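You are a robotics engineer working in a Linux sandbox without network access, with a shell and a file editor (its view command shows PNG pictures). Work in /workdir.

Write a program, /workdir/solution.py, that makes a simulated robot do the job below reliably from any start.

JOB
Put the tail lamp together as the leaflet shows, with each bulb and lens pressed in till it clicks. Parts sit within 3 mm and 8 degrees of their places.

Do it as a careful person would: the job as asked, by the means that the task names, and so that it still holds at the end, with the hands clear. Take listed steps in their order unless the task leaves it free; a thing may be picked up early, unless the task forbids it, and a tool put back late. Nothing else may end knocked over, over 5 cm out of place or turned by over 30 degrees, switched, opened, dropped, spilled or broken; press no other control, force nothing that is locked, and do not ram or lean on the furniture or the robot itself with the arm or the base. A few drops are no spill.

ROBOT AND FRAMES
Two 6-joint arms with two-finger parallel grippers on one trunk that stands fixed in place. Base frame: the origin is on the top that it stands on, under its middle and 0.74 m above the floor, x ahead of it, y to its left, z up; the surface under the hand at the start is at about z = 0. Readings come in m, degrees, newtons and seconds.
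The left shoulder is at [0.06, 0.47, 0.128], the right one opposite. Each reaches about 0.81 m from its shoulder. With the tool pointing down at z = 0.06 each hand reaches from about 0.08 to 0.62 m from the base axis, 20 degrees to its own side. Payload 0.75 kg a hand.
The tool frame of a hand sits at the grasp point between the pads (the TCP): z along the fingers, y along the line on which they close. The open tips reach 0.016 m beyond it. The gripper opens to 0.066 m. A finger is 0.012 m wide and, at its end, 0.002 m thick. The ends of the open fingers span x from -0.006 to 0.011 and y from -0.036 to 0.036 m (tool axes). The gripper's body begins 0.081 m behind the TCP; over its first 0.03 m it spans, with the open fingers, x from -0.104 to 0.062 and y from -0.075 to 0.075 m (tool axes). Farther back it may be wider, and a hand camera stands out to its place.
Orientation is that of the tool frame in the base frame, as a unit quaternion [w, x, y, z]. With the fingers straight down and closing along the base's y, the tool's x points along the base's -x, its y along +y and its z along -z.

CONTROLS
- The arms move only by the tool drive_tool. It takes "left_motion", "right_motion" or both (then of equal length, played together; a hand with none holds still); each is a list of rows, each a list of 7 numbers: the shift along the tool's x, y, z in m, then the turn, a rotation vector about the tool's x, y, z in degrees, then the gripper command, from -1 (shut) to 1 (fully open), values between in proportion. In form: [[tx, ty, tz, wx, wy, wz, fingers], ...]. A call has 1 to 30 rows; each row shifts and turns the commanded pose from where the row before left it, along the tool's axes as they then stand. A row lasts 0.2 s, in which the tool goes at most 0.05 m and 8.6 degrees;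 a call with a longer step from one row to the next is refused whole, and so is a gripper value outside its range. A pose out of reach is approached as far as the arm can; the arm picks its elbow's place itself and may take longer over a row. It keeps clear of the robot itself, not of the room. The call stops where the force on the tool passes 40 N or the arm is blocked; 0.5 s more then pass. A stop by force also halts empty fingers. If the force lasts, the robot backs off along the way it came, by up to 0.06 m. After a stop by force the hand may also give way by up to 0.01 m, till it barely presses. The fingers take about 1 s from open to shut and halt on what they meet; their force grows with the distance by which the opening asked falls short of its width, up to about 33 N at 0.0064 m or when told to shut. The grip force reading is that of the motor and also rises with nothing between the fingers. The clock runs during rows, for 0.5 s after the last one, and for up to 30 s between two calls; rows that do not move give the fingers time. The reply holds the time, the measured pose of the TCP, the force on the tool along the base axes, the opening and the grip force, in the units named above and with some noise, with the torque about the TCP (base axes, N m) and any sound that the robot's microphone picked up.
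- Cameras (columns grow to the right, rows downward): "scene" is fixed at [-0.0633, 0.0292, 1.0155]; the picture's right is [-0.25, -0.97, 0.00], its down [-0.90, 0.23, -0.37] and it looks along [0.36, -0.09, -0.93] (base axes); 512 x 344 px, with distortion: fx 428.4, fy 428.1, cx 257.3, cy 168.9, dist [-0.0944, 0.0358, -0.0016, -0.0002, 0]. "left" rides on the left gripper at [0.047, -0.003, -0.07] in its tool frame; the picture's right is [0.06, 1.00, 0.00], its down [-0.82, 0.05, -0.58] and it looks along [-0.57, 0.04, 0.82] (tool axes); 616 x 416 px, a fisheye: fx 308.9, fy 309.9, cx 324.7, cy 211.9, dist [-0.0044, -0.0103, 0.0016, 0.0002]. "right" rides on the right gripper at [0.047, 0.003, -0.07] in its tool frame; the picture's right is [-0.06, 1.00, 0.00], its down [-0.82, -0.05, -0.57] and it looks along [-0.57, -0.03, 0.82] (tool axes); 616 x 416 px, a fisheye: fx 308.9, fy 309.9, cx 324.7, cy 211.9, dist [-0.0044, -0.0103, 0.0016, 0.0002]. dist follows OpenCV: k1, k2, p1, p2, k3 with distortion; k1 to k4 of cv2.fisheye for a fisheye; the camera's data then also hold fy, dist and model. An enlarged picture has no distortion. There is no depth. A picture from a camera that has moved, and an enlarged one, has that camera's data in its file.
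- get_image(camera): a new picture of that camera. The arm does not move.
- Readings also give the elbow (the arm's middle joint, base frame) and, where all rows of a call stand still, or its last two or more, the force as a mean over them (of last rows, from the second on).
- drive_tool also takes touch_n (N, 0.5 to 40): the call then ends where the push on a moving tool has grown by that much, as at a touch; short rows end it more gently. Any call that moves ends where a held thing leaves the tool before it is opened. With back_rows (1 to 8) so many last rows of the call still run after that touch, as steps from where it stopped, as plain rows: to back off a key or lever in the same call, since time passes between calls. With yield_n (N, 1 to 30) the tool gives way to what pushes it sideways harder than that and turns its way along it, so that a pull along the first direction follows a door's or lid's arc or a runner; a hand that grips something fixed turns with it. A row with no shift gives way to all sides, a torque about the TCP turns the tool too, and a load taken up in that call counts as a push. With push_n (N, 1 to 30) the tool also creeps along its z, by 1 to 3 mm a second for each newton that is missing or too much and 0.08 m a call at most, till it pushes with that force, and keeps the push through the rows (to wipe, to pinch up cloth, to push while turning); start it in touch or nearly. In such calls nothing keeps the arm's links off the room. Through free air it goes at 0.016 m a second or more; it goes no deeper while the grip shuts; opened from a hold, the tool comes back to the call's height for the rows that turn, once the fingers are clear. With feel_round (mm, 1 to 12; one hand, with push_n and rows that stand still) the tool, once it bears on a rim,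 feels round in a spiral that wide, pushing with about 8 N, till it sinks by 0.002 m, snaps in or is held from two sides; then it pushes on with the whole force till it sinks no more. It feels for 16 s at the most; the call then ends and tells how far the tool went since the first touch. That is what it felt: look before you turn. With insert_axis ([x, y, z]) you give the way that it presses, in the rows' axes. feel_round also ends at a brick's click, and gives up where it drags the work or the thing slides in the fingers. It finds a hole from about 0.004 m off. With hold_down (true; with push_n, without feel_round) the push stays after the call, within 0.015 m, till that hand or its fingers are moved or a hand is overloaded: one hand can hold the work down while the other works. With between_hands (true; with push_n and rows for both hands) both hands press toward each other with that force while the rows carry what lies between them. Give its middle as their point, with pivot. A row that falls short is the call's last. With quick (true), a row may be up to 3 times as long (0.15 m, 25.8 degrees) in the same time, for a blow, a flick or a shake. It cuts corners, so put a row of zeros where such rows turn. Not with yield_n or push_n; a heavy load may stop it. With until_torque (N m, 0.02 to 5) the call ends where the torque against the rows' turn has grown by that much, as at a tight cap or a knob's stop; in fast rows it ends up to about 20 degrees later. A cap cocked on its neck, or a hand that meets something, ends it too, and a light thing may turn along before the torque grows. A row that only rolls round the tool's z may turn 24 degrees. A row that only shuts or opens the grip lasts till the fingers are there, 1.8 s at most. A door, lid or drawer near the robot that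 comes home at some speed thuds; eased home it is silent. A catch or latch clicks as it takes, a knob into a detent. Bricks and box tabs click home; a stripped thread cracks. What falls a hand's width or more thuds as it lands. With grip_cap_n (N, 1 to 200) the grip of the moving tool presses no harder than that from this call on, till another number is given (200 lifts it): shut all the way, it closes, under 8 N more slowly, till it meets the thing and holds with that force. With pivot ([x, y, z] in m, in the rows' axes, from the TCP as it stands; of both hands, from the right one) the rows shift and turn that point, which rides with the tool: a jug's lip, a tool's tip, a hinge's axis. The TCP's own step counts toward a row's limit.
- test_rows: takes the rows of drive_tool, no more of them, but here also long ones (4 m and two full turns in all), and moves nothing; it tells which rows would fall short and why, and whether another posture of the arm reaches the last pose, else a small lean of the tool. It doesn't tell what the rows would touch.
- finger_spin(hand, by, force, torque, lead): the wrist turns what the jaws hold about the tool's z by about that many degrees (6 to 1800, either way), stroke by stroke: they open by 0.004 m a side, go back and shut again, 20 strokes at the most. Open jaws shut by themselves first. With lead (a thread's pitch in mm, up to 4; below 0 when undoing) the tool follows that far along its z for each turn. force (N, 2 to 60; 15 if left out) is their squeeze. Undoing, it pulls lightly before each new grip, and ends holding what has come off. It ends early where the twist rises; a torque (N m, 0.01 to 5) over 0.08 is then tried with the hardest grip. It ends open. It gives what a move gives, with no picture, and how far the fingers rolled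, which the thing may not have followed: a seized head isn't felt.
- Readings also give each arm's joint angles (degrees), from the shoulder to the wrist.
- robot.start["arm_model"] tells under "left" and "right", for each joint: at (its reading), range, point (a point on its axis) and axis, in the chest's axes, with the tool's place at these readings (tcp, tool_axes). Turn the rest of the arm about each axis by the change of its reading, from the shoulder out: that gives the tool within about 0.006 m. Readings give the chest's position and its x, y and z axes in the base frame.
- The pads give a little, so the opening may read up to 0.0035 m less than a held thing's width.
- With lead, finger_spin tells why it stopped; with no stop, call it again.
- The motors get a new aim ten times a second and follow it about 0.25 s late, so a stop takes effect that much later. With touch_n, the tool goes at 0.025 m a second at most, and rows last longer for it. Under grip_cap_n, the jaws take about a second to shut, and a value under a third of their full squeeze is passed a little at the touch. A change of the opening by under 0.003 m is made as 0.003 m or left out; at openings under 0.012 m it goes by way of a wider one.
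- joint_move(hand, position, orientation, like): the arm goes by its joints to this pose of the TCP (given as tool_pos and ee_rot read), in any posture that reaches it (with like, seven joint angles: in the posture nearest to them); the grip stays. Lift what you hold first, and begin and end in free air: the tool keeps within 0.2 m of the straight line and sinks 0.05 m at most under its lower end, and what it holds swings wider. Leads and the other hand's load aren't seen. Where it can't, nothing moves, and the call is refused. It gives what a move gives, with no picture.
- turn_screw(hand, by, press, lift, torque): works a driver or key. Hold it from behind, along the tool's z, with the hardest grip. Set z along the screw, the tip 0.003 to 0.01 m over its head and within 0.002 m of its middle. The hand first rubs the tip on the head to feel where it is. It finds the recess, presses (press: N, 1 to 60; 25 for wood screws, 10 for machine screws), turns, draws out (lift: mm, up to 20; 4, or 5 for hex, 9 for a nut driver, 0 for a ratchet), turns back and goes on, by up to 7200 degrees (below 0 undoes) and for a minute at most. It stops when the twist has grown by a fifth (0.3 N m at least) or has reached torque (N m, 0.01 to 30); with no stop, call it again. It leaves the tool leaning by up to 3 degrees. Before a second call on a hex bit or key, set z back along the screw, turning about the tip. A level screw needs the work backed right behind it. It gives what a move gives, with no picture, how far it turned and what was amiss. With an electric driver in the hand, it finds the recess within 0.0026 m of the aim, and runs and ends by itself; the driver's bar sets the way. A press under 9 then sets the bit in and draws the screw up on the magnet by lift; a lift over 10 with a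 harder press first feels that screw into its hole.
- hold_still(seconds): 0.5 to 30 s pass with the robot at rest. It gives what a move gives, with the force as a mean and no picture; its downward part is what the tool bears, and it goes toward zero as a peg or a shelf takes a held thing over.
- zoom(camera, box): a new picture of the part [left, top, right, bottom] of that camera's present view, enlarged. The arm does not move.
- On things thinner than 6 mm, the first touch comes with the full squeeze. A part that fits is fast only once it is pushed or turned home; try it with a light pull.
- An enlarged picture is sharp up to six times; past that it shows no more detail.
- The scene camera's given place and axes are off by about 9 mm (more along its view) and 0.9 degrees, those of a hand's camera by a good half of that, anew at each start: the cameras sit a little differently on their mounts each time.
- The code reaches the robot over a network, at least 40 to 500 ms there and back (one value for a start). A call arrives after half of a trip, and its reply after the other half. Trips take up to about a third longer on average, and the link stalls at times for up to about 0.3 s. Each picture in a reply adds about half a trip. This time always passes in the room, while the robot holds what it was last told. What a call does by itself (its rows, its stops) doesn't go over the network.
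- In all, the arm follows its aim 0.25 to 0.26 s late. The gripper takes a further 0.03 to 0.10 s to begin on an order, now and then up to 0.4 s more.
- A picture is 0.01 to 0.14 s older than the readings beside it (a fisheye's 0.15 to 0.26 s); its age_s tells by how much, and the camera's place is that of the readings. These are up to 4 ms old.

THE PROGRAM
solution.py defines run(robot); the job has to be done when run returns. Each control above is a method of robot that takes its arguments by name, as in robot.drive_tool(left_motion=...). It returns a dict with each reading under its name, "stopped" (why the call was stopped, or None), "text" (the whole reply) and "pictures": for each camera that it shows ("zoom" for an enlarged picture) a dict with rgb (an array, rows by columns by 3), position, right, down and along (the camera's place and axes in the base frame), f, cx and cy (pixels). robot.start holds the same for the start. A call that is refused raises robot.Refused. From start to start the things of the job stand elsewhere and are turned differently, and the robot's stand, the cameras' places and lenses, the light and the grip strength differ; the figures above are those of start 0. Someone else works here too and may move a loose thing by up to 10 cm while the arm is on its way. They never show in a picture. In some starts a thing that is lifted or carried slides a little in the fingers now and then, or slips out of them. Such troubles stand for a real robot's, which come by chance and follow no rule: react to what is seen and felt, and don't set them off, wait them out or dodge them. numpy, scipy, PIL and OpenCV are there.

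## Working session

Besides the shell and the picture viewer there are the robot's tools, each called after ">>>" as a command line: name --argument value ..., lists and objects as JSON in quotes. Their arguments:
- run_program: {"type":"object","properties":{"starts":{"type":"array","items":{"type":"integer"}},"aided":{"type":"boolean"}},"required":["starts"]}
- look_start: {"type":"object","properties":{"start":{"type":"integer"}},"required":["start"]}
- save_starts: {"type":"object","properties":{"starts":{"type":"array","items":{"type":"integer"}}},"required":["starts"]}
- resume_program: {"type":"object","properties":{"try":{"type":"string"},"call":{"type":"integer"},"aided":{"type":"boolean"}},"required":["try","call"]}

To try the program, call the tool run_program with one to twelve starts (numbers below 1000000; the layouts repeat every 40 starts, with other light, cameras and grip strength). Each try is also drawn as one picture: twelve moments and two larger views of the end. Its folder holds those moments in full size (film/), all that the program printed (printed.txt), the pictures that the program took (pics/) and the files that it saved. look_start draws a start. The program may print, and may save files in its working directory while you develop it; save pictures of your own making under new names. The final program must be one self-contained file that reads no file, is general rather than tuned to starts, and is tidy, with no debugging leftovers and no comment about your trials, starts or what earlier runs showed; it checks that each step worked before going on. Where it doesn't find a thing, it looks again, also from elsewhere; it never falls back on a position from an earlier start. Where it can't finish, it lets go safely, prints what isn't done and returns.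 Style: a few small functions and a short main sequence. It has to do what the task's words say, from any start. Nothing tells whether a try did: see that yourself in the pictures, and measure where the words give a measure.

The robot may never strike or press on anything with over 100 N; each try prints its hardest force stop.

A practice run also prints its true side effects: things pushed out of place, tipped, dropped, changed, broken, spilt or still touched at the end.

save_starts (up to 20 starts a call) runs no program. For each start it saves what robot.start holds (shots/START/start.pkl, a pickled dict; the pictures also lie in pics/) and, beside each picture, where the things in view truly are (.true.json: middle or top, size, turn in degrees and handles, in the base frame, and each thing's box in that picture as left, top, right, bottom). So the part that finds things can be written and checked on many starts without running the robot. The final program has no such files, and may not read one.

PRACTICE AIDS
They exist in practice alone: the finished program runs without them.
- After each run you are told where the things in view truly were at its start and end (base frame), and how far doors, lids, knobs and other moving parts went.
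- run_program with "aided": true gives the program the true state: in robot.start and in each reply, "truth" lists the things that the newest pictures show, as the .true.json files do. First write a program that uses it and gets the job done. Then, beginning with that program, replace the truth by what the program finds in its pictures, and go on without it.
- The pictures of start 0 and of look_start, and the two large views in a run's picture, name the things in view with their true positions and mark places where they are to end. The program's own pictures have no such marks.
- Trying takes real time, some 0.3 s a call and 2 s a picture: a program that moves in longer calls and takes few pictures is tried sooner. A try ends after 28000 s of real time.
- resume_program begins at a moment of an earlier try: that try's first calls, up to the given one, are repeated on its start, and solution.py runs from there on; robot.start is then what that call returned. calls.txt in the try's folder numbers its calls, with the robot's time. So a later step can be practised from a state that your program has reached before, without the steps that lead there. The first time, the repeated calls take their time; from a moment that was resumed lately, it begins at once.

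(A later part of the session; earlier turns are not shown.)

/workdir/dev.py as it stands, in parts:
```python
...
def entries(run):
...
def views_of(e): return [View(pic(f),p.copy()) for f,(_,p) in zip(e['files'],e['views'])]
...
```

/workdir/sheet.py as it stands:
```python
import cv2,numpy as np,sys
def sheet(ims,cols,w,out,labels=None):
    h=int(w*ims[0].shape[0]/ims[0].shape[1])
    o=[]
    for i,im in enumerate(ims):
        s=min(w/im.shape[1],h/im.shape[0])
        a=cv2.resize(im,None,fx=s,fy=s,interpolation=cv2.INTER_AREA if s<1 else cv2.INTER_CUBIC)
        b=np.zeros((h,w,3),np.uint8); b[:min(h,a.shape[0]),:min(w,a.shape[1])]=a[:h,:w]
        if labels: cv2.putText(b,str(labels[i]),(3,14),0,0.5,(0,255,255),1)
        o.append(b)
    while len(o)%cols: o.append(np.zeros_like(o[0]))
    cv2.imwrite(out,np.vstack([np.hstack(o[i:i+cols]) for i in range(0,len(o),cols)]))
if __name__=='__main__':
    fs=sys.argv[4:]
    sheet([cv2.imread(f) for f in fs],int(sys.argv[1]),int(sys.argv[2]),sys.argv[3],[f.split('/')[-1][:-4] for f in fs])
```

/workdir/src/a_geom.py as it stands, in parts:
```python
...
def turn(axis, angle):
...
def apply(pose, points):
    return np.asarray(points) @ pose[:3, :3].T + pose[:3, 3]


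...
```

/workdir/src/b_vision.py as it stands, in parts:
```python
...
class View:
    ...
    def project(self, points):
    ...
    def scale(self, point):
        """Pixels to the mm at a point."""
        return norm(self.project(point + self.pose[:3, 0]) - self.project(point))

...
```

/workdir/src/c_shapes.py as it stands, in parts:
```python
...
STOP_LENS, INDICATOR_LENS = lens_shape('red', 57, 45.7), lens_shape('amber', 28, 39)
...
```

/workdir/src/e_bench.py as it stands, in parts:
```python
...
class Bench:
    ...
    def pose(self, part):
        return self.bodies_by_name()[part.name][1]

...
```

View /workdir/v/a.png

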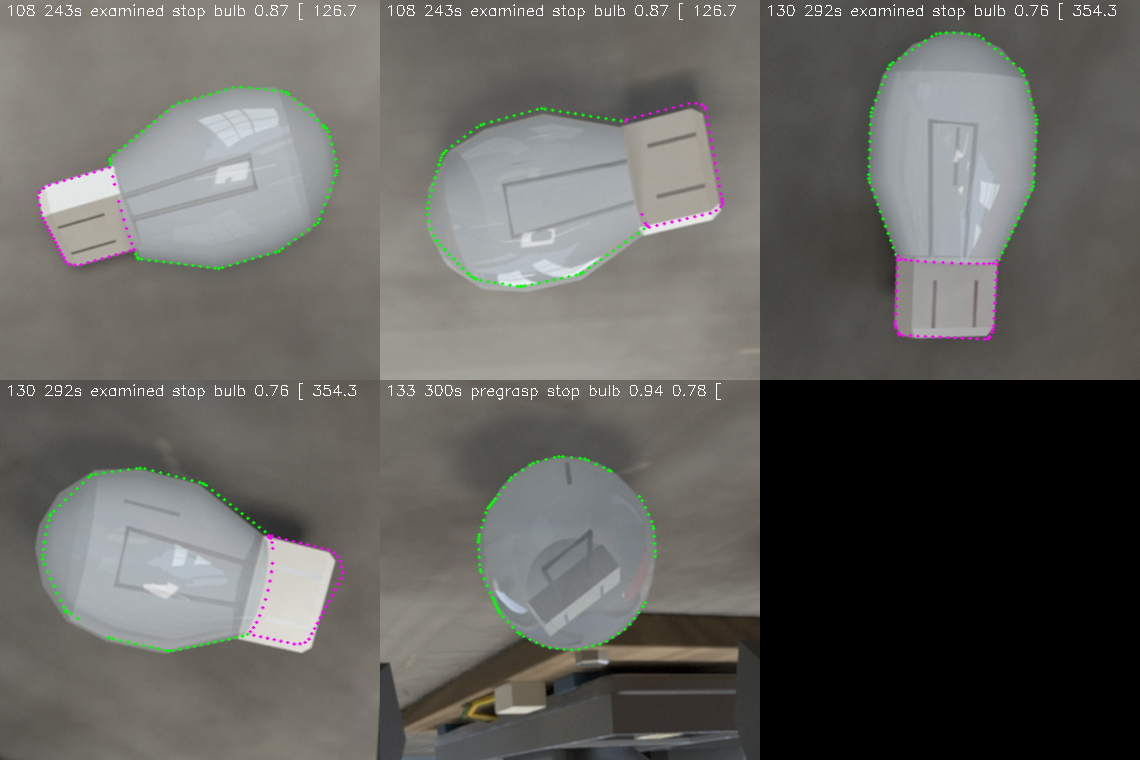

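```bash
cd /workdir && cat > t37.py <<'E'
import os; os.environ['PARTS']='a b c d e f g h'
from dev import *
def spectrum(view,shape,pose):
    half=shape.corners.max(0)
    x,y=np.meshgrid(np.arange(-18,19),np.arange(-half[1]+6,half[1]-6,.5))
    top=np.stack([x,y,0*x+half[2]],-1)
    tones,level=view.tones(view.project(apply(pose,top)),max(.7,0.4*view.scale(pose[:3,3])))
    prof=np.median(np.gradient(tones[...,0],axis=0)/level,axis=1)
    periods=np.arange(2,12,.05)
    amp=abs(np.exp(2j*np.pi*y[:,0]/periods[:,None])@(prof*np.hanning(len(prof))))/len(prof)
    return periods,amp,prof
rows=[]
for run in sorted(glob.glob('runs/020_*')+glob.glob('runs/019_start29')):
    for e in entries('/workdir/'+run):
        if e['tag'][0]=='examined' and 'lens' in e['tag'][1]:
            S=STOP_LENS if 'stop' in e['tag'][1] else INDICATOR_LENS
            v=views_of(e)[0]; o=[]
            for yaw in (0,90) if S is INDICATOR_LENS else (0,):
                p,a,prof=spectrum(v,S,e['pose']@turn('z',yaw)); o.append(f'{p[a.argmax()]:.2f}:{1000*a.max():.1f} mad {1000*np.mean(abs(prof)):.0f} q{1000*np.percentile(abs(prof),70):.0f}')
            rows.append((S is STOP_LENS,run[5:],e['line'][:4],*o))
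for r in sorted(rows)[::2]: print(*r[1:])
for r in rows: 
    if '019' in r[1]: print(*r[1:])
E
python3 t37.py
```

```text
019_start29 46 1 3.05:25.2 mad 87 q123 11.95:0.2 mad 3 q4
020_start0 377  2.00:24.7 mad 101 q149 11.95:0.3 mad 3 q5
020_start0 46 1 3.05:26.0 mad 91 q117 2.00:0.1 mad 3 q4
020_start10 423  6.00:49.8 mad 146 q193 7.50:0.2 mad 3 q3
020_start10 46 1 6.15:30.1 mad 96 q114 11.95:0.5 mad 5 q7
020_start10 567  3.05:20.1 mad 71 q79 8.05:0.5 mad 5 q6
020_start11 430  3.05:23.2 mad 87 q131 3.05:0.2 mad 2 q2
020_start11 52 1 6.10:36.9 mad 114 q174 11.95:0.3 mad 4 q3
020_start12 52 1 2.00:33.5 mad 119 q189 11.95:0.3 mad 3 q4
020_start12 744  2.00:17.0 mad 75 q82 11.95:0.4 mad 3 q4
020_start13 49 1 2.00:22.4 mad 90 q120 11.95:0.3 mad 5 q5
020_start13 64 1 2.00:15.4 mad 55 q67 2.45:0.3 mad 5 q5
020_start3 46 1 2.00:16.0 mad 60 q82 2.55:0.1 mad 4 q6
020_start4 467  6.15:26.9 mad 94 q141 11.95:0.3 mad 6 q6
020_start4 52 1 6.05:46.6 mad 138 q210 11.95:0.4 mad 3 q3
020_start5 432  3.05:16.8 mad 61 q88 2.00:0.2 mad 3 q4
020_start5 502  6.15:25.3 mad 89 q129 11.95:1.2 mad 8 q7
020_start6 46 1 3.05:27.5 mad 116 q174 9.70:0.3 mad 2 q3
020_start6 493  3.05:35.0 mad 118 q169 2.25:0.1 mad 2 q3
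020_start7 380  6.00:34.0 mad 94 q118 11.95:0.2 mad 5 q7
020_start7 448  3.05:30.0 mad 96 q121 2.85:0.1 mad 2 q3
020_start7 52 1 6.05:41.6 mad 117 q148 2.40:0.1 mad 4 q6
020_start8 49 1 2.00:26.0 mad 84 q123 10.90:0.3 mad 5 q6
020_start9 463  2.00:14.6 mad 55 q67 9.55:0.3 mad 4 q6
020_start9 52 1 5.95:37.2 mad 110 q135 3.20:0.2 mad 3 q3
019_start29 311  3.05:41.3 mad 156 q243
019_start29 406  8.05:0.5 mad 12 q10
019_start29 52 1 3.05:42.4 mad 152 q226
019_start29 602  10.05:0.4 mad 11 q10
019_start29 705  11.55:0.5 mad 11 q9
020_start0 52 1 2.00:22.2 mad 63 q89
020_start10 49 1 2.00:41.8 mad 125 q167
020_start11 49 1 2.00:42.1 mad 160 q266
020_start12 46 1 3.00:13.6 mad 40 q50
020_start12 614  2.00:17.2 mad 53 q71
020_start3 49 1 2.00:38.2 mad 128 q182
020_start4 46 1 2.00:47.4 mad 178 q297
020_start5 46 1 2.00:19.8 mad 65 q77
020_start6 52 1 2.00:45.2 mad 154 q216
020_start7 49 1 5.95:30.5 mad 103 q131
020_start9 395  2.00:39.7 mad 121 q178
019_start29 46 1 3.05:25.2 mad 87 q123 11.95:0.2 mad 3 q4
019_start29 49 1 2.00:19.1 mad 77 q84 11.95:0.3 mad 3 q4
019_start29 52 1 3.05:42.4 mad 152 q226
019_start29 311  3.05:41.3 mad 156 q243
019_start29 336  9.75:0.4 mad 7 q5
019_start29 406  8.05:0.5 mad 12 q10
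019_start29 472  11.70:0.5 mad 11 q10
019_start29 534  11.55:0.4 mad 12 q10
019_start29 602  10.05:0.4 mad 11 q10
019_start29 664  8.90:0.5 mad 11 q9
019_start29 705  11.55:0.5 mad 11 q9
```

```bash
cd /workdir && ls && cat build.sh && wc -l src/* && cat src/a_geom.py src/b_vision.py src/c_shapes.py
```

```text
a.txt
b.txt
ba.py
build.sh
cal2.pkl
dev.py
devlib.py
ed.py
exp.py
exp2.py
exp_land.py
exp_reach.py
fix.pkl
hmodel.py
land.pkl
layouts.py
lg.sh
moves.pkl
old
parts.pkl
pics
runs
sheet.py
shots
solution.py
src
start0
t10.py
t11.py
t12.py
t13.py
t14.py
t15.py
t16.py
t17.py
t18.py
t19.py
t20.py
t21.py
t22.py
t23.py
t24.py
t25.py
t26.py
t27.py
t28.py
t29.py
t30.py
t31.py
t32.py
t33.py
t34.py
t35.py
t36.py
t37.py
t8.py
t9.py
v
vis.py
cd /workdir; cat src/[a-y]_*.py src/z_log.py $1 > solution.py; python3 -c "import ast;ast.parse(open('solution.py').read())"; python3 -m pyflakes solution.py 2>/dev/null | head
   66 src/a_geom.py
  234 src/b_vision.py
   94 src/c_shapes.py
  133 src/d_arm.py
  114 src/e_bench.py
  195 src/f_find.py
  119 src/g_plan.py
  195 src/h_work.py
   37 src/z_log.py
 1187 total
"""Puts the tail lamp together: reflector, stop bulb, amber bulbs, stop lens, indicator lenses.

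Lengths are in mm, angles in degrees, and poses are 4 x 4 matrices in the base frame.
"""
from collections import namedtuple
from contextlib import suppress
from functools import cache
from itertools import product

import cv2
import numpy as np
from numpy.linalg import inv, norm
from scipy.optimize import least_squares
from scipy.spatial import ConvexHull
from scipy.spatial.transform import Rotation


# ---------------------------------------------------------------- geometry

def frame(rot=np.eye(3), pos=(0, 0, 0)):
    pose = np.eye(4)
    pose[:3, :3], pose[:3, 3] = rot, pos
    return pose


def shift(x=0, y=0, z=0):
    pose = np.zeros((*np.broadcast(x, y, z).shape, 4, 4)) + np.eye(4)
    pose[..., 0, 3], pose[..., 1, 3], pose[..., 2, 3] = x, y, z
    return pose


def turn(axis, angle):
    i, j = {'x': (1, 2), 'y': (2, 0), 'z': (0, 1)}[axis]
    pose = np.zeros((*np.shape(angle), 4, 4)) + np.eye(4)
    pose[..., i, i] = pose[..., j, j] = np.cos(np.radians(angle))
    pose[..., j, i] = np.sin(np.radians(angle))
    pose[..., i, j] = -pose[..., j, i]
    return pose


def twist(v):
    """The pose given by a shift and a rotation vector."""
    return frame(Rotation.from_rotvec(v[3:], degrees=True).as_matrix(), v[:3])


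def untwist(pose):
    return np.r_[pose[:3, 3], Rotation.from_matrix(pose[:3, :3]).as_rotvec(degrees=True)]


def apply(pose, points):
    return np.asarray(points) @ pose[:3, :3].T + pose[:3, 3]


def unit(v):
    return v / (norm(v, axis=-1, keepdims=True) + 1e-12)


def heading(v):
    return np.degrees(np.arctan2(v[1], v[0]))


def angle(a, b):
    return np.degrees(np.arccos(np.clip(unit(np.array(a)) @ unit(np.array(b)), -1, 1)))


DOWN = turn('y', 180)


# ---------------------------------------------------------------- matching shapes to pictures

# Brightness and warmth (red less blue) of the materials that always look the same.
LOOKS = {'table': (0, 0), 'wood': (0, 1), 'wall': (-1, -0.2), 'floor': (0.5, 0), 'finger': (-2, 0), 'paper': (2, 0),
         'amber': (0, 3), 'red': (0, 3), 'glass': (1, -0.3)}


class Shape:
    """A union of convex solids, each given as a material and its corners, with points along their edges.

    Solids whose material is 'hollow' are cut out of the others instead, from the outside in.
    """

    def __init__(self, solids, spacing=3):
        self.materials = np.array([material for material, _ in solids])
        self.corners = np.vstack([corners for _, corners in solids]).astype(float)
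        self.planes, ends, shares, first = [], [], [], 0
        for _, corners in solids:
            hull = ConvexHull(corners)
            self.planes.append(np.unique(hull.equations.round(5), axis=0))
            for face, side in np.argwhere(hull.neighbors > np.arange(hull.nsimplex)[:, None]):
                if hull.equations[face, :3] @ hull.equations[hull.neighbors[face, side], :3] < 0.999:
                    a, b = np.delete(hull.simplices[face], side) + first
                    count = max(1, round(norm(self.corners[a] - self.corners[b]) / spacing))
                    ends += [(a, b)] * count
                    shares += list((np.arange(count) + 0.5) / count)
            first += len(corners)
        self.ends, self.shares = np.array(ends), np.array(shares)[:, None]
        start, end = self.corners[self.ends.T]
        self.points, self.tangents = start + (end - start) * self.shares, unit(end - start)
        self.middle = (self.corners.min(0) + self.corners.max(0)) / 2
        self.radius = norm(self.corners - self.middle, axis=1).max()

    def distance(self, points):
        """About how far each point is from the shape, whose hollows count as open at the top."""
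        solid, hollow = np.inf, -np.inf
        for planes, material in zip(self.planes, self.materials):
            gaps = planes[:, :3] @ points.T + planes[:, 3:]
            if material == 'hollow':
                hollow = np.maximum(hollow, -gaps[planes[:, 2] < 0.99].max(0))
            else:
                solid = np.minimum(solid, gaps.max(0))
        return np.maximum(solid, hollow)


def cast(bodies, eye, rays):
    """The distance and the material that each ray meets first; bodies are pairs of a shape and a pose."""
    depth, material = np.full(len(rays), np.inf), np.full(len(rays), 'table', 'U12')
    for shape, pose in bodies:
        origin, local = apply(inv(pose), eye), (rays @ pose[:3, :3]).T
        spans = []
        for planes, name in zip(shape.planes, shape.materials):
            slope = planes[:, :3] @ local + 1e-12
            reach = -(planes @ np.r_[origin, 1])[:, None] / slope
            spans.append((np.where(slope < 0, reach, -np.inf).max(0), np.where(slope < 0, np.inf, reach).min(0), name))
        hollows = [span for span in spans if span[2] == 'hollow']
        for near, far, name in spans[:len(spans) - len(hollows)]:
            wall = near
            for enter, leave, _ in hollows:
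                wall = np.where((enter < wall) & (wall < leave), leave, wall)
            hit = (wall < far) & (far > 0) & (wall < depth)
            depth[hit], material[hit] = wall[hit], np.where(wall > near, 'hollow', name)[hit]
    return depth, material


def given_pose(picture):
    u, _, vt = np.linalg.svd(np.array([picture['right'], picture['down'], picture['along']]).T)
    return frame(u @ vt, np.array(picture['position']) * 1000)


class View:
    """A picture, the pose of its camera, and the bodies of the arms as they stood."""

    def __init__(self, picture, pose, arms=()):
        self.pose, self.arms, self.rgb = pose, arms, np.asarray(picture['rgb'], np.float32)
        self.focal = np.array([picture['f'], picture.get('fy', picture['f'])])
        self.centre = np.array([picture['cx'], picture['cy']]) - 0.5
        self.fisheye, self.dist = picture.get('model') == 'fisheye', picture.get('dist', np.zeros(5))
        self.size = np.array(self.rgb.shape[1::-1])

    @property
    def eye(self):
        return self.pose[:3, 3]

    def project(self, points):
        local = apply(inv(self.pose), points)
        flat, depth = local[..., :2], local[..., 2:]
        if self.fisheye:
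            angle = np.arctan2(norm(flat, axis=-1, keepdims=True), depth)
            flat = unit(flat) * angle * np.polyval([*self.dist[::-1], 1], angle ** 2)
        else:
            k1, k2, p1, p2, k3 = self.dist
            flat = flat / np.maximum(depth, 0.01)
            square = np.minimum((flat ** 2).sum(-1, keepdims=True), 2)
            flat = flat * (np.polyval([k3, k2, k1, 1], square) + 2 * flat @ [[p2], [p1]]) + square * [p2, p1]
        return flat * self.focal + self.centre

    def shows(self, points):
        pixels = self.project(points)
        return ((pixels > 3) & (pixels < self.size - 4)).all(-1) & (unit(points - self.eye) @ self.pose[:3, 2] > 0.5)

    def scale(self, point):
        """Pixels to the mm at a point."""
        return norm(self.project(point + self.pose[:3, 0]) - self.project(point))

    def tones(self, pixels, blur):
        """Brightness, warmth and a level to measure contrast by, at these pixels."""
        rgb = cv2.GaussianBlur(128 * (self.rgb / 128) ** 1.5, (0, 0), blur)
        rgb = cv2.remap(rgb, pixels.astype(np.float32), None, cv2.INTER_CUBIC, borderMode=cv2.BORDER_REPLICATE)
        grey = rgb.mean(-1)
        return np.stack([grey, 2 * (rgb[..., 0] - rgb[..., 2])], -1), grey + 25


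def outline(view, shape, pose, others=()):
    """The edge points that show between two materials: indices, sideways directions and the change of look."""
    points = apply(pose, shape.points)
    index = np.flatnonzero(view.shows(points))
    sight = points[index] - view.eye
    depth = norm(sight, axis=1)
    side = unit(np.cross(sight, shape.tangents[index] @ pose[:3, :3].T))
    (near_a, a), (near_b, b) = (cast([(shape, pose), *others], view.eye, unit(sight + side * s)) for s in (0.1, -0.1))
    keep = (a != b) & (np.minimum(near_a, near_b) > depth - 1.5)
    look_a, look_b = (np.array([LOOKS.get(m, (np.nan, np.nan)) for m in names[keep]]).reshape(-1, 2) for names in (a, b))
    return index[keep], side[keep], np.nan_to_num(unit(look_a - look_b))


def shares(normals):
    """Weights that add up to 1 and make the edges of each direction count alike."""
    normals = unit(normals)
    return (normals @ inv(normals.T @ normals + np.eye(2)) * normals).sum(1) / 2


Match = namedtuple('Match', 'index pixels normal offset weight')
Fit = namedtuple('Fit', 'pose quality')


def match(view, shape, pose, others, reach):
    """The three strongest edges of the picture within reach of each outline point; normals are scaled to give mm."""
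    index, side, change = outline(view, shape, pose, [*view.arms, *others])
    if not len(index):
        return Match(index, side[:, :2], side[:, :2], side, side)
    points, scale = apply(pose, shape.points[index]), view.scale(apply(pose, shape.middle))
    pixels = view.project(points)
    normal = unit(view.project(points + shape.tangents[index] @ pose[:3, :3].T * 0.1) - pixels)[:, ::-1] * (1, -1)
    normal *= np.sign(((view.project(points + side) - pixels) * normal).sum(1))[:, None]
    step = max(2, reach * scale) / 12
    steps, blur = np.arange(-14, 15) * step, max(0.7, 1.5 * step)
    tones, level = view.tones(pixels[:, None] + normal[:, None] * steps[:, None], blur)
    slope = np.gradient(tones, steps, axis=1) / level.mean(1)[:, None, None] * np.hypot(blur, 1) * 2.5
    edge = np.where(change.any(1)[:, None], (slope * change[:, None]).sum(2), norm(slope, axis=2))
    before, here, after = edge[:, :-2], edge[:, 1:-1], edge[:, 2:]
    peaks = np.where((here >= before) & (here > after) & (here > 0.03), here, 0)
    offset = steps[1:-1] + step * np.clip(0.5 * (before - after) / np.minimum(before - 2 * here + after, -1e-9), -1, 1)
    best = np.arange(len(index))[:, None], np.argsort(-peaks)[:, :3]
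    return Match(index, pixels, normal / scale, offset[best] / scale, np.minimum(peaks[best] / 0.15, 1))


def fit(views, shape, pose, slack, others=(), reaches=(4, 2.5, 1.5, 0.7), axes=None, play=0.7):
    """Moves a shape till its outline lies on the pictures' edges; quality is the share of the outline that does.

    Slack is how far it may be expected to shift along and turn about the given axes, and play how far the other
    cameras may be off against the first. At each reach, the best of many nearby trials is kept.
    """
    axes = shift(*apply(pose, shape.middle)) if axes is None else axes

    def poses(v):
        moved = axes @ twist(v[:6] * slack) @ inv(axes) @ pose
        return [moved] + [shift(*view.pose[:3, :2] @ off * play) @ moved for view, off in zip(views[1:], v[6:].reshape(-1, 2))]

    def outline_shift(v):
        return np.concatenate([((view.project(apply(seen, shape.points[m.index])) - m.pixels) * m.normal).sum(1)
                               for view, seen, m in zip(views, poses(v), matches)])

    v, random = np.zeros(4 + 2 * len(views)), np.random.default_rng(0)
    for reach in reaches:
        matches = [match(view, shape, seen, others, reach) for view, seen in zip(views, poses(v))]
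        offset, weight = np.vstack([m.offset for m in matches]), np.vstack([m.weight for m in matches])
        if len(weight) < 12:
            return Fit(pose, 0)
        trust = np.vstack([m.weight * min(1, 60 / (1 + len(m.index))) for m in matches]) / (0.4 * reach) ** 2
        share = np.concatenate([shares(m.normal) for m in matches]) / len(views)
        prior = np.eye(len(v))
        slope = np.array([outline_shift(v + e) for e in prior * 1e-5]) * 1e5
        trials = random.multivariate_normal(0 * v, inv(slope * share @ slope.T / (0.25 * reach) ** 2 + prior), round(10 * reach ** 2))
        trials[0] = 0
        for width in np.array([0.3, 0.25, 0.2, 0.15, 0.15]) * max(reach, 1.5):
            error = (trials @ slope)[..., None] - offset
            pull = trust / (1 + (error / width) ** 2) ** 2
            trials -= np.linalg.solve(slope * pull.sum(2)[:, None] @ slope.T + prior,
                                      ((pull * error).sum(2) @ slope.T + v + trials)[..., None])[..., 0]
        agreement = (weight / (1 + (((trials @ slope)[..., None] - offset) / width) ** 4)).max(2) @ share
        best = np.argmax(agreement - 0.01 * ((v + trials) ** 2).sum(1))
        v = v + trials[best]
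    return Fit(poses(v)[0], float(agreement[best]))


def search(view, shape, poses, span, cell):
    """Slides each of the poses over the table by up to span; gives the best places as Fits, the best first."""
    middle = apply(poses[0], shape.middle)
    inner, outer = round(span / cell), round(2 * shape.radius / cell)
    axis = np.arange(-inner - outer, inner + outer + 1) * cell
    ground = middle + np.stack(np.broadcast_arrays(axis[:, None], axis, 0), -1)
    tones, level = view.tones(view.project(ground), max(0.7, 0.8 * cell * view.scale(middle)))
    free = np.isinf(cast(view.arms, view.eye, unit(ground - view.eye).reshape(-1, 3))[0]).reshape(level.shape)
    shown = cv2.erode(np.float32(free & view.shows(ground)), np.ones((5, 5)))
    slope = np.stack(np.gradient(tones, axis=(0, 1)), -1) * (3 * shown / level)[..., None, None]

    @cache
    def response(angle, *change):
        across, along = (slope @ turn('z', angle)[:2, k].astype('f') for k in (0, 1))
        edge = across @ np.float32(change) if any(change) else norm(across, axis=2)
        return np.clip((edge - 0.7 * norm(along, axis=2)) / 0.25, -0.4, 1)

    def flattened(points):
        return (view.eye + (points - view.eye) * (middle[2] - view.eye[2]) / (points - view.eye)[:, 2:] - middle)[:, :2]

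    scores = np.zeros((len(poses), 2 * inner + 1, 2 * inner + 1), 'f')
    for score, pose in zip(scores, poses):
        index, side, change = outline(view, shape, pose)
        points = apply(pose, shape.points[index])
        spots = flattened(points)
        normal = (flattened(points + shape.tangents[index] @ pose[:3, :3].T) - spots)[:, ::-1] * (1, -1)
        normal *= np.sign(((flattened(points + side) - spots) * normal).sum(1))[:, None]
        picks = np.searchsorted(np.cumsum(shares(normal)), (np.arange(100) + 0.5) / 100)
        for k, count in zip(*np.unique(picks[picks < len(index)], return_counts=True)):
            i, j = np.clip(np.round(spots[k] / cell).astype(int) + outer, 0, 2 * outer)
            window = response(round(heading(normal[k]) / 15) * 15, *change[k].round(1))
            score += window[i:i + len(score), j:j + len(score)] * (count / 100)
    top = 0.99 * scores.max(0) + 0.01 * cv2.GaussianBlur(scores.max(0), (0, 0), 2)
    peaks = np.argwhere((top == cv2.dilate(top, np.ones((int(shape.radius / cell / 2) * 2 + 1,) * 2))) & (top > 0.1))
    found = [Fit(shift(*(p - inner) * cell) @ poses[scores[:, p[0], p[1]].argmax()], top[p[0], p[1]]) for p in peaks]
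    return sorted(found, key=lambda f: -f.quality)[:8] or [Fit(poses[0], 0)]


# ---------------------------------------------------------------- the things

def ring(half_x, half_y, z, cut=0, x=0, y=0):
    """The corners of a level rectangle, cut off by so much."""
    return [(x + i * a, y + j * b, z) for i in (-1, 1) for j in (-1, 1) for a, b in ((half_x - cut, half_y), (half_x, half_y - cut))]


def block(half_x, half_y, low, high, cut=0, x=0, y=0):
    return ring(half_x, half_y, low, cut, x, y) + ring(half_x, half_y, high, cut, x, y)


def housing_shape():
    solids = [('wood', block(49.9, 140, 0.8, 10)), ('wall', block(32, 119.1, 15.6, 19.3)), ('floor', block(26, 113.1, 19, 20.85))]
    for s in (-1, 1):
        section = (30.9, 19), (30.9, 32.4), (28, 32.4), (26, 26.4), (26, 19)
        solids.append(('wall', [(s * x, y, z) for x, z in section for y in (-118, 118)]))
        for section in (((118, 19), (118, 32.4), (115.1, 32.4), (113.1, 26.4), (113.1, 19)),
                        ((63.05, 19), (63.05, 26.4), (61.05, 32.4), (56.05, 32.4), (54.05, 26.4), (54.05, 19))):
            solids.append(('wall', [(x, s * y, z) for y, z in section for x in (-30, 30)]))
    for half_x, half_y, y in ((5.5, 11, 0), (5.05, 8.5, SIDE_SOCKET), (5.05, 8.5, -SIDE_SOCKET)):
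        solids += [('socket', block(half_x, half_y, 20.85, 31.3, y=y)), ('socket top', block(half_x, half_y, 31.3, 31.4, y=y))]
    return Shape(solids, 4)


def bulb_shape(glass, profile, base, half_thick, half_wide):
    """A bulb that stands on the tip of its wedge; the profile gives the glass's radius by height."""
    around = np.radians(np.arange(0, 360, 20))
    return Shape([(glass, [(r * np.cos(a), r * np.sin(a), z) for z, r in profile for a in around]),
                  (base, ring(half_thick - 0.5, half_wide - 0.7, 0) + block(half_thick, half_wide, 1.6, 12.5))], 1.2)


def lens_shape(colour, half_y, height):
    return Shape([(colour, block(25.7, half_y - 3.3, 0, 8, 4)),
                  (colour, ring(29, half_y, 7, 5.5) + ring(27.7, half_y - 1.3, height - 1.7, 3.4) + ring(26.7, half_y - 2.3, height, 2.9))])


def fingers(gap):
    """Each finger tapers to its tip, and its inner face leans inward."""
    return [('finger', [(x, s * (gap / 2 + y), TIP) for x in (-2.9, 7.1) for y in (0, 1.7)]
             + [(x, s * (gap / 2 + y), -62) for x in (-31.2, 22.3) for y in (8, 37)]) for s in (-1, 1)]


@cache
def hand_shape(gap):
    """The fingers as they are, and the rest of the hand with some room to spare."""
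    body = block(46, 79, -115, -77, x=8), block(39, 30, -139, -84, x=-69), block(22, 24, -115, -80, x=46), block(39, 39, -225, -111)
    return Shape(fingers(gap) + [('arm', corners) for corners in body], 10)


SIDE_SOCKET, TIP, WIDEST = 88.05, 16, 66
HOUSING = housing_shape()
RACK = Shape([('wood', block(27.5, 80, 0, 8))] + [('rack', block(9, half, 8, 21, y=y)) for y, half in ((-50, 11), (0, 14), (50, 11))], 4)
LEAFLET = Shape([('paper', ring(96, 210, 0) + ring(1, 210, 265, x=38))], 10)
REFLECTOR = Shape([('chrome', ring(11, 17, 0) + block(21.6, 48.1, 19.2, 25.9, 5)), ('rim', block(21.6, 48.1, 25.9, 26, 5)),
                   ('hollow', ring(9.5, 15.5, 2) + block(19.5, 46, 21, 26.02, 4)), ('hollow', block(6, 11.8, -0.02, 2.02))], 2.5)
STOP_BULB = bulb_shape('glass', ((12.1, 8.15), (24.1, 13.1), (34, 13), (41, 10.35), (45.8, 3.5)), 'wedge', 2.55, 7.9)
AMBER_BULB = bulb_shape('amber', ((12, 4.75), (19.6, 7.6), (31.1, 7.45), (34.9, 6.05), (37.7, 2.3)), 'amber', 1.35, 4.75)
STOP_LENS, INDICATOR_LENS = lens_shape('red', 57, 45.7), lens_shape('amber', 28, 39)

FOREARM = Shape([('arm', block(30, 45, -25, 300))], 25)
SHOULDER_TOP = Shape([('arm', block(50, 60, 250, 310, x=30))], 60)
ROOM = Shape([('table', block(900, 900, -200, 0)), ('room', block(900, 200, 0, 900, y=-812)), ('room', block(200, 900, 0, 900, x=900)),
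              ('arm', block(30, 30, 0, 900, 17)), ('arm', block(50, 50, 0, 60, 29))]
             + [('arm', corners) for y in (-470, 470) for corners in (block(106, 106, 0, 25, 62, 60, y), block(80, 80, 0, 165, 47, 60, y))], 900)


class Part(namedtuple('Part', 'name shape tint period width grip bites squeeze y hover entry release seat')):
    """A part: its colour, after how many degrees of yaw it looks the same, how it is held, and where it goes.

    It is held across its width at the height grip, with the fingertips one of bites beyond. Its foot clears all in
    the housing at the height hover, enters its place at entry, may be let go at release, and is home at seat.
    """

    @property
    def is_bulb(self):
        return 'bulb' in self.name

    def resting(self, roll=0):
        """Its pose on the table at the origin."""
        if not self.is_bulb:
            return np.eye(4)
        return shift(z=self.width / 2) @ turn('x', 90) @ turn('z', roll) @ shift(*-self.shape.middle)


GREY, AMBER, RED = (0, 0), (0.24, 0.23), (0.48, 0)
PARTS = [Part('reflector', REFLECTOR, GREY, 180, 43, 22, (6, 4), 20, 0, 50, 31.4, 20.85, 20.85),
         Part('stop bulb', STOP_BULB, GREY, 360, 26, 29, (8, 6, 4), 20, 0, 58, 31.4, 25, 20.2),
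         Part('left amber bulb', AMBER_BULB, AMBER, 360, 15, 25.5, (5.5, 4.2, 3), 20, SIDE_SOCKET, 52, 31.4, 23.5, 20.2),
         Part('right amber bulb', AMBER_BULB, AMBER, 360, 15, 25.5, (5.5, 4.2, 3), 20, -SIDE_SOCKET, 52, 31.4, 23.5, 20.2),
         Part('stop lens', STOP_LENS, RED, 180, 57, 30, (8, 4), 30, 0, 80, 47, 27.3, 26.2),
         Part('left indicator lens', INDICATOR_LENS, AMBER, 90, 57, 25, (8, 4), 30, SIDE_SOCKET, 82, 32.4, 27.3, 26.2),
         Part('right indicator lens', INDICATOR_LENS, AMBER, 90, 57, 25, (8, 4), 30, -SIDE_SOCKET, 82, 32.4, 27.3, 26.2)]
```

```bash
cd /workdir && cat src/d_arm.py src/e_bench.py
```

```text
# ---------------------------------------------------------------- the arms

LOW, HIGH = np.array([(-40, -70, 25, -165, 15, -171), (76.2, 67, 165, 165, 122, 171)])    # joint range in use
FRICTION = np.array([0.28, 0.66, 0.45, 0.1, 0.1, 0.28])      # how far a moving joint trails its aim
SAG = np.array([0, 2.36, 1.65, 2.5, 2, 0]) / 1000            # how far a joint hangs, by its lever
GIVE = np.array([1.33, 0.216, 0.252, 5.7, 1.55, 5.7]) / 1000   # how far a joint gives way, by its torque
PARK = np.array([5, -15, 90, 0, 90, 0])


class Trouble(Exception):
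    """A step did not go as meant."""


class Arm:
    """One arm. Its true joint angles q are the read ones plus zero; mount is the camera's pose on the tool."""

    def __init__(self, robot, name):
        self.robot, self.name, self.side = robot, name, 1 if name == 'left' else -1
        self.zero, self.aim, self.adrift, self.opening, self.load = np.zeros(6), None, True, WIDEST, None
        self.drag, self.trim, self.snaps = np.zeros(6), np.zeros((2, 6)), 0
        self.note(robot.start)
        self.mount = inv(self.tool) @ given_pose(robot.start['pictures'][name])

    @property
    def q(self):
        return self.read + self.zero

    @property
    def tool(self):
        return self.fk(self.q)

    def links(self, q):
        upper = shift(60, 470 * self.side, 128) @ turn('z', -self.side * q[0]) @ turn('y', q[1])
        fore = upper @ shift(60, 0, 300) @ turn('y', q[2])
        wrist = fore @ shift(z=300) @ turn('z', -self.side * q[3]) @ turn('y', q[4])
        return upper, fore, wrist, wrist @ turn('z', -self.side * q[5]) @ shift(z=199.7)

    def fk(self, q):
        return self.links(q)[3]

    def ik(self, tool):
        """The joint angles for a tool pose, or for an array of them."""
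        x, y, z = np.moveaxis((tool @ (0, 0, -199.7, 1))[..., :3] - (60, 470 * self.side, 128), -1, 0)
        upper = np.hypot(60, 300)
        bend = np.arccos(np.clip((x * x + y * y + z * z - upper ** 2 - 300 ** 2) / (600 * upper), -1, 1))
        pitch = np.arctan2(np.hypot(x, y), z) - np.arctan2(300 * np.sin(bend), upper + 300 * np.cos(bend))
        swing, pitch, bend, crank = heading((x, y)), np.degrees(pitch), np.degrees(bend), heading((300, 60))
        rest = np.moveaxis(turn('y', -pitch - bend) @ turn('z', -swing) @ tool, (-2, -1), (0, 1))
        roll, tip, spin = heading(rest[:, 2]), heading((rest[2, 2], np.hypot(*rest[:2, 2]))), heading((-rest[2, 0], rest[2, 1]))
        return np.stack([-self.side * swing, pitch - crank, bend + crank, -self.side * roll, tip, -self.side * spin], -1)

    def reaches(self, q):
        return ((LOW < q - self.zero) & (q - self.zero < HIGH)).all()

    def levers(self, q):
        """Each joint's torque (N mm) for a force of 1 N that the tool exerts downward."""
        upper, fore, wrist, tool = self.links(q)
        axes = [(0, 0, 1), upper[:3, 1], fore[:3, 1], -self.side * fore[:3, 2], wrist[:3, 1], -self.side * tool[:3, 2]]
        return -np.cross(axes, [(tool - link)[:3, 3] for link in (upper, upper, fore, wrist, wrist, wrist)])[:, 2]

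    def bodies(self, q, gap=None):
        upper, fore, _, tool = self.links(q)
        return [(hand_shape(round(self.gap if gap is None else gap)), tool), (FOREARM, fore), (SHOULDER_TOP, upper)]

    def note(self, reply):
        w, *xyz = reply[self.name + '_ee_rot']
        self.read = self.ik(frame(Rotation.from_quat([*xyz, w]).as_matrix(), np.array(reply[self.name + '_tool_pos']) * 1000))
        self.gap, self.reply = reply[self.name + '_finger_gap'] * 1000, reply

    def anchor(self):
        """Commands the present pose outright, so that the aim, from which all rows count, is known."""
        self.aim = self.read - SAG * self.levers(self.read)
        pose = self.fk(self.aim)
        *xyz, w = Rotation.from_matrix(pose[:3, :3]).as_quat().tolist()
        self.note(self.robot.joint_move(hand=self.name, position=(pose[:3, 3] / 1000).tolist(), orientation=[w, *xyz],
                                        like=np.insert(self.aim, 2, 0).tolist()))
        self.adrift = False

    def steps(self, start, end):
        """The rows, in mm, that turn all joints evenly from start to end."""
        count = 1
        while True:
            poses = [self.fk(q) for q in np.linspace(start, end, count + 1)]
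            steps = np.array([untwist(inv(a) @ b) for a, b in zip(poses, poses[1:])])
            excess = max(norm(steps[:, :3], axis=1).max() / 45, norm(steps[:, 3:], axis=1).max() / 8.4)
            if excess <= 1:
                return list(steps)
            count = int(count * excess) + 1

    def send(self, aims, **options):
        """Leads the arm's aim through these read joint angles, and counts the snaps that are heard."""
        steps = [step for pair in zip([self.aim, *aims], aims) for step in self.steps(*pair)]
        rows = [[*(step[:3] / 1000).tolist(), *step[3:].tolist(), 2 * self.opening / WIDEST - 1] for step in steps]
        self.aim = aims[-1]
        for first in range(0, len(rows), 30):
            self.note(self.robot.drive_tool(**{self.name + '_motion': rows[first:first + 30]}, **options))
            self.snaps += self.reply['text'].count('snap')
            if self.reply['stopped'] or 'out of reach' in self.reply['text']:
                self.aim, self.adrift = self.read, True
                raise Trouble(self.reply['stopped'] or 'a pose was out of reach')

    def follow(self, path, push=0):
        """Moves through these joint angles, making up for sag and friction, and comes to rest, pushing down by so many N."""
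        aims, last, self.drag = [], self.q, np.zeros(6)
        for q in path:
            self.drag, last = np.clip(self.drag + (q - last) / 0.1, -1, 1), q
            lag = FRICTION * self.drag + np.where(self.drag > 0, *self.trim) * abs(self.drag)
            aims.append(q - self.zero + (GIVE * push - SAG) * self.levers(q) + lag)
        self.send(aims + [aims[-1], aims[-1] - lag])
        log('moved', self.name, push, goal=path[-1] - self.zero, read=self.read, aim=self.aim, drag=self.drag, trim=self.trim, force=self.reply[self.name + '_force'])

    def line(self, start, end, step=10):
        """Joint angles along the straight way between two tool poses."""
        way = untwist(inv(start) @ end)
        count = int(max(norm(way[:3]), 3 * norm(way[3:])) / step) + 1
        return [self.ik(start @ twist(way * k / count)) for k in range(1, count + 1)]

    def glide(self, tool, step=10, push=0):
        self.follow(self.line(self.tool, tool, step), push)

    def settle(self, tool, tolerance=0.8):
        """Goes straight to a pose, and corrects till the fingertips are within tolerance; learns the friction from it."""
        for _ in range(6):
            self.glide(tool)
            self.trim = np.clip(self.trim + 0.25 * np.maximum([self.drag, -self.drag], 0) * (self.ik(tool) - self.q), -0.4, 0.4)
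            if norm(apply(self.tool, (0, 0, TIP)) - apply(tool, (0, 0, TIP))) < tolerance:
                break

    def grip(self, opening, **options):
        self.opening = min(opening, WIDEST)
        self.send([self.aim], **options)


# ---------------------------------------------------------------- the bench: what is where, and ways round it

def clearance(bodies, obstacles, least=30):
    """How near the bodies come to the obstacles, if nearer than least."""
    points = np.vstack([apply(pose, np.vstack([shape.corners, shape.points])) for shape, pose in bodies])
    for shape, pose in obstacles:
        near = apply(inv(pose), points[norm(points - apply(pose, shape.middle), axis=1) < shape.radius + least])
        if len(near):
            least = shape.distance(near).min(initial=least)
    return least


class Bench:
    def __init__(self, robot):
        self.robot, self.arms = robot, [Arm(robot, 'left'), Arm(robot, 'right')]
        self.scene = View(robot.start['pictures']['scene'], given_pose(robot.start['pictures']['scene']))
        self.things = {}                                     # name: (shape, pose)
        self.random = np.random.default_rng(0)

    @property
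    def housing(self):
        return self.things['housing'][1]

    def pose(self, part):
        return self.bodies_by_name()[part.name][1]

    def middle(self, part):
        return apply(self.pose(part), part.shape.middle)

    def put(self, part, pose):
        self.things[part.name] = part.shape, pose

    def seats(self, part, height):
        """The two poses in which a part fits its place, with its foot at this height."""
        return self.housing @ shift(0, part.y, height) @ turn('z', (0, 180))

    def other(self, arm):
        return self.arms[arm is self.arms[0]]

    def bodies_by_name(self):
        return self.things | {arm.load.part.name: (arm.load.part.shape, arm.tool @ arm.load.pose) for arm in self.arms if arm.load}

    def bodies(self, *but):
        """All things, held or not, but for those named."""
        return [body for name, body in self.bodies_by_name().items() if name not in but]

    def look(self, arm, point, radius):
        """An enlarged view of what lies within radius of a point, by an arm's camera or, with no arm, the scene's."""
        name = arm.name if arm else 'scene'
        whole = View(self.robot.start['pictures'][name], arm.tool @ arm.mount) if arm else self.scene
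        half = np.clip(radius * whole.scale(point), 35, whole.size.min() / 2)
        middle = np.clip(whole.project(point), half, whole.size - half)
        picture = self.robot.zoom(camera=name, box=np.r_[middle - half, middle + half].round().astype(int).tolist())['pictures']['zoom']
        if not arm:
            return View(picture, whole.pose, [body for each in self.arms for body in each.bodies(each.q)])
        other = self.other(arm)
        return View(picture, whole.pose, [(Shape(fingers(arm.gap), 99), arm.tool), *other.bodies(other.q)])

    def obstacles(self, arm):
        other = self.other(arm)
        return [(ROOM, np.eye(4)), *other.bodies(other.q), *self.bodies(arm.load and arm.load.part.name)]

    def room_for(self, arm, path):
        """The least clearance of an arm and its load along a path; none at all if that is out of reach."""
        if not all(arm.reaches(q) for q in path):
            return -np.inf
        bodies = [body for q in path for body in arm.bodies(q)]
        bodies += [(arm.load.part.shape, arm.fk(q) @ arm.load.pose) for q in path if arm.load]
        return clearance(bodies, self.obstacles(arm))

    def travel(self, arm, goal):
        """Takes the arm through free air to these joint angles, by way of another posture if need be."""
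        if arm.adrift:
            arm.anchor()

        def room(path):
            poses = [arm.fk(q) for q in path]
            low = min(apply(tool, (0, 0, TIP))[2] for tool in poses) - min(60, arm.tool[2, 3] - 22, arm.fk(goal)[2, 3] - 22)
            return self.room_for(arm, path) if low > 0 else -np.inf

        def leg(start, end):
            return list(np.linspace(start, end, int(abs(end - start)[:5].sum() / 3 + abs(end - start)[5] / 8) + 2)[1:])

        start = np.clip(arm.q, LOW + arm.zero + 0.1, HIGH + arm.zero - 0.1)
        margin = min(12, max(0, room([goal]) - 2), self.room_for(arm, [start]) - 2)
        for attempt in range(250):
            spread = min(1, attempt / 60) * np.array([25, 20, 25, 30, 30, 80])
            via = start + (goal - start) * self.random.uniform(0, 1, 6) + self.random.normal(0, spread) - spread * [0, 0.4, 0.4, 0, 0, 0]
            stops = [via, via, goal] if attempt else [goal]
            if room(stops[:1]) > margin and room(leg(start, stops[0])) > margin and room(leg(stops[0], goal)) > margin:
                return arm.follow(stops)
        raise Trouble('found no free way')

    def park(self, arm):
        if abs(arm.q - PARK).max() > 5:
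            self.travel(arm, PARK)

    def vantage(self, arm, point, distance, cost, spare=45):
        """Moves the arm's camera to a free view of a point: the one whose line of sight and posture cost least."""
        sight = unit(apply(arm.mount, (0, -27, 100)) - arm.mount[:3, 3])
        choices = []
        for yaw, lean, side in product(range(0, 360, 15), range(-60, 61, 10), (-20, 0, 20)):
            tool = turn('z', yaw) @ turn('x', side) @ turn('y', lean) @ DOWN
            way = tool[:3, :3] @ sight
            q = arm.ik(shift(*point - apply(tool, arm.mount[:3, 3] + sight * distance)) @ tool)
            if arm.reaches(q) and way[2] < -0.3:
                choices.append((cost(way, q) + abs(side) / 4 + abs(q - arm.q).max() / 20, q, way))
        for _, q, way in sorted(choices, key=lambda choice: choice[0]):
            hidden = cast(self.obstacles(arm), point - way * distance, way[None])[0] < distance - spare
            if not hidden and arm.fk(q)[2, 3] > 60 and self.room_for(arm, [q]) > 16:
                return self.travel(arm, q)
        raise Trouble('found no free view')
```

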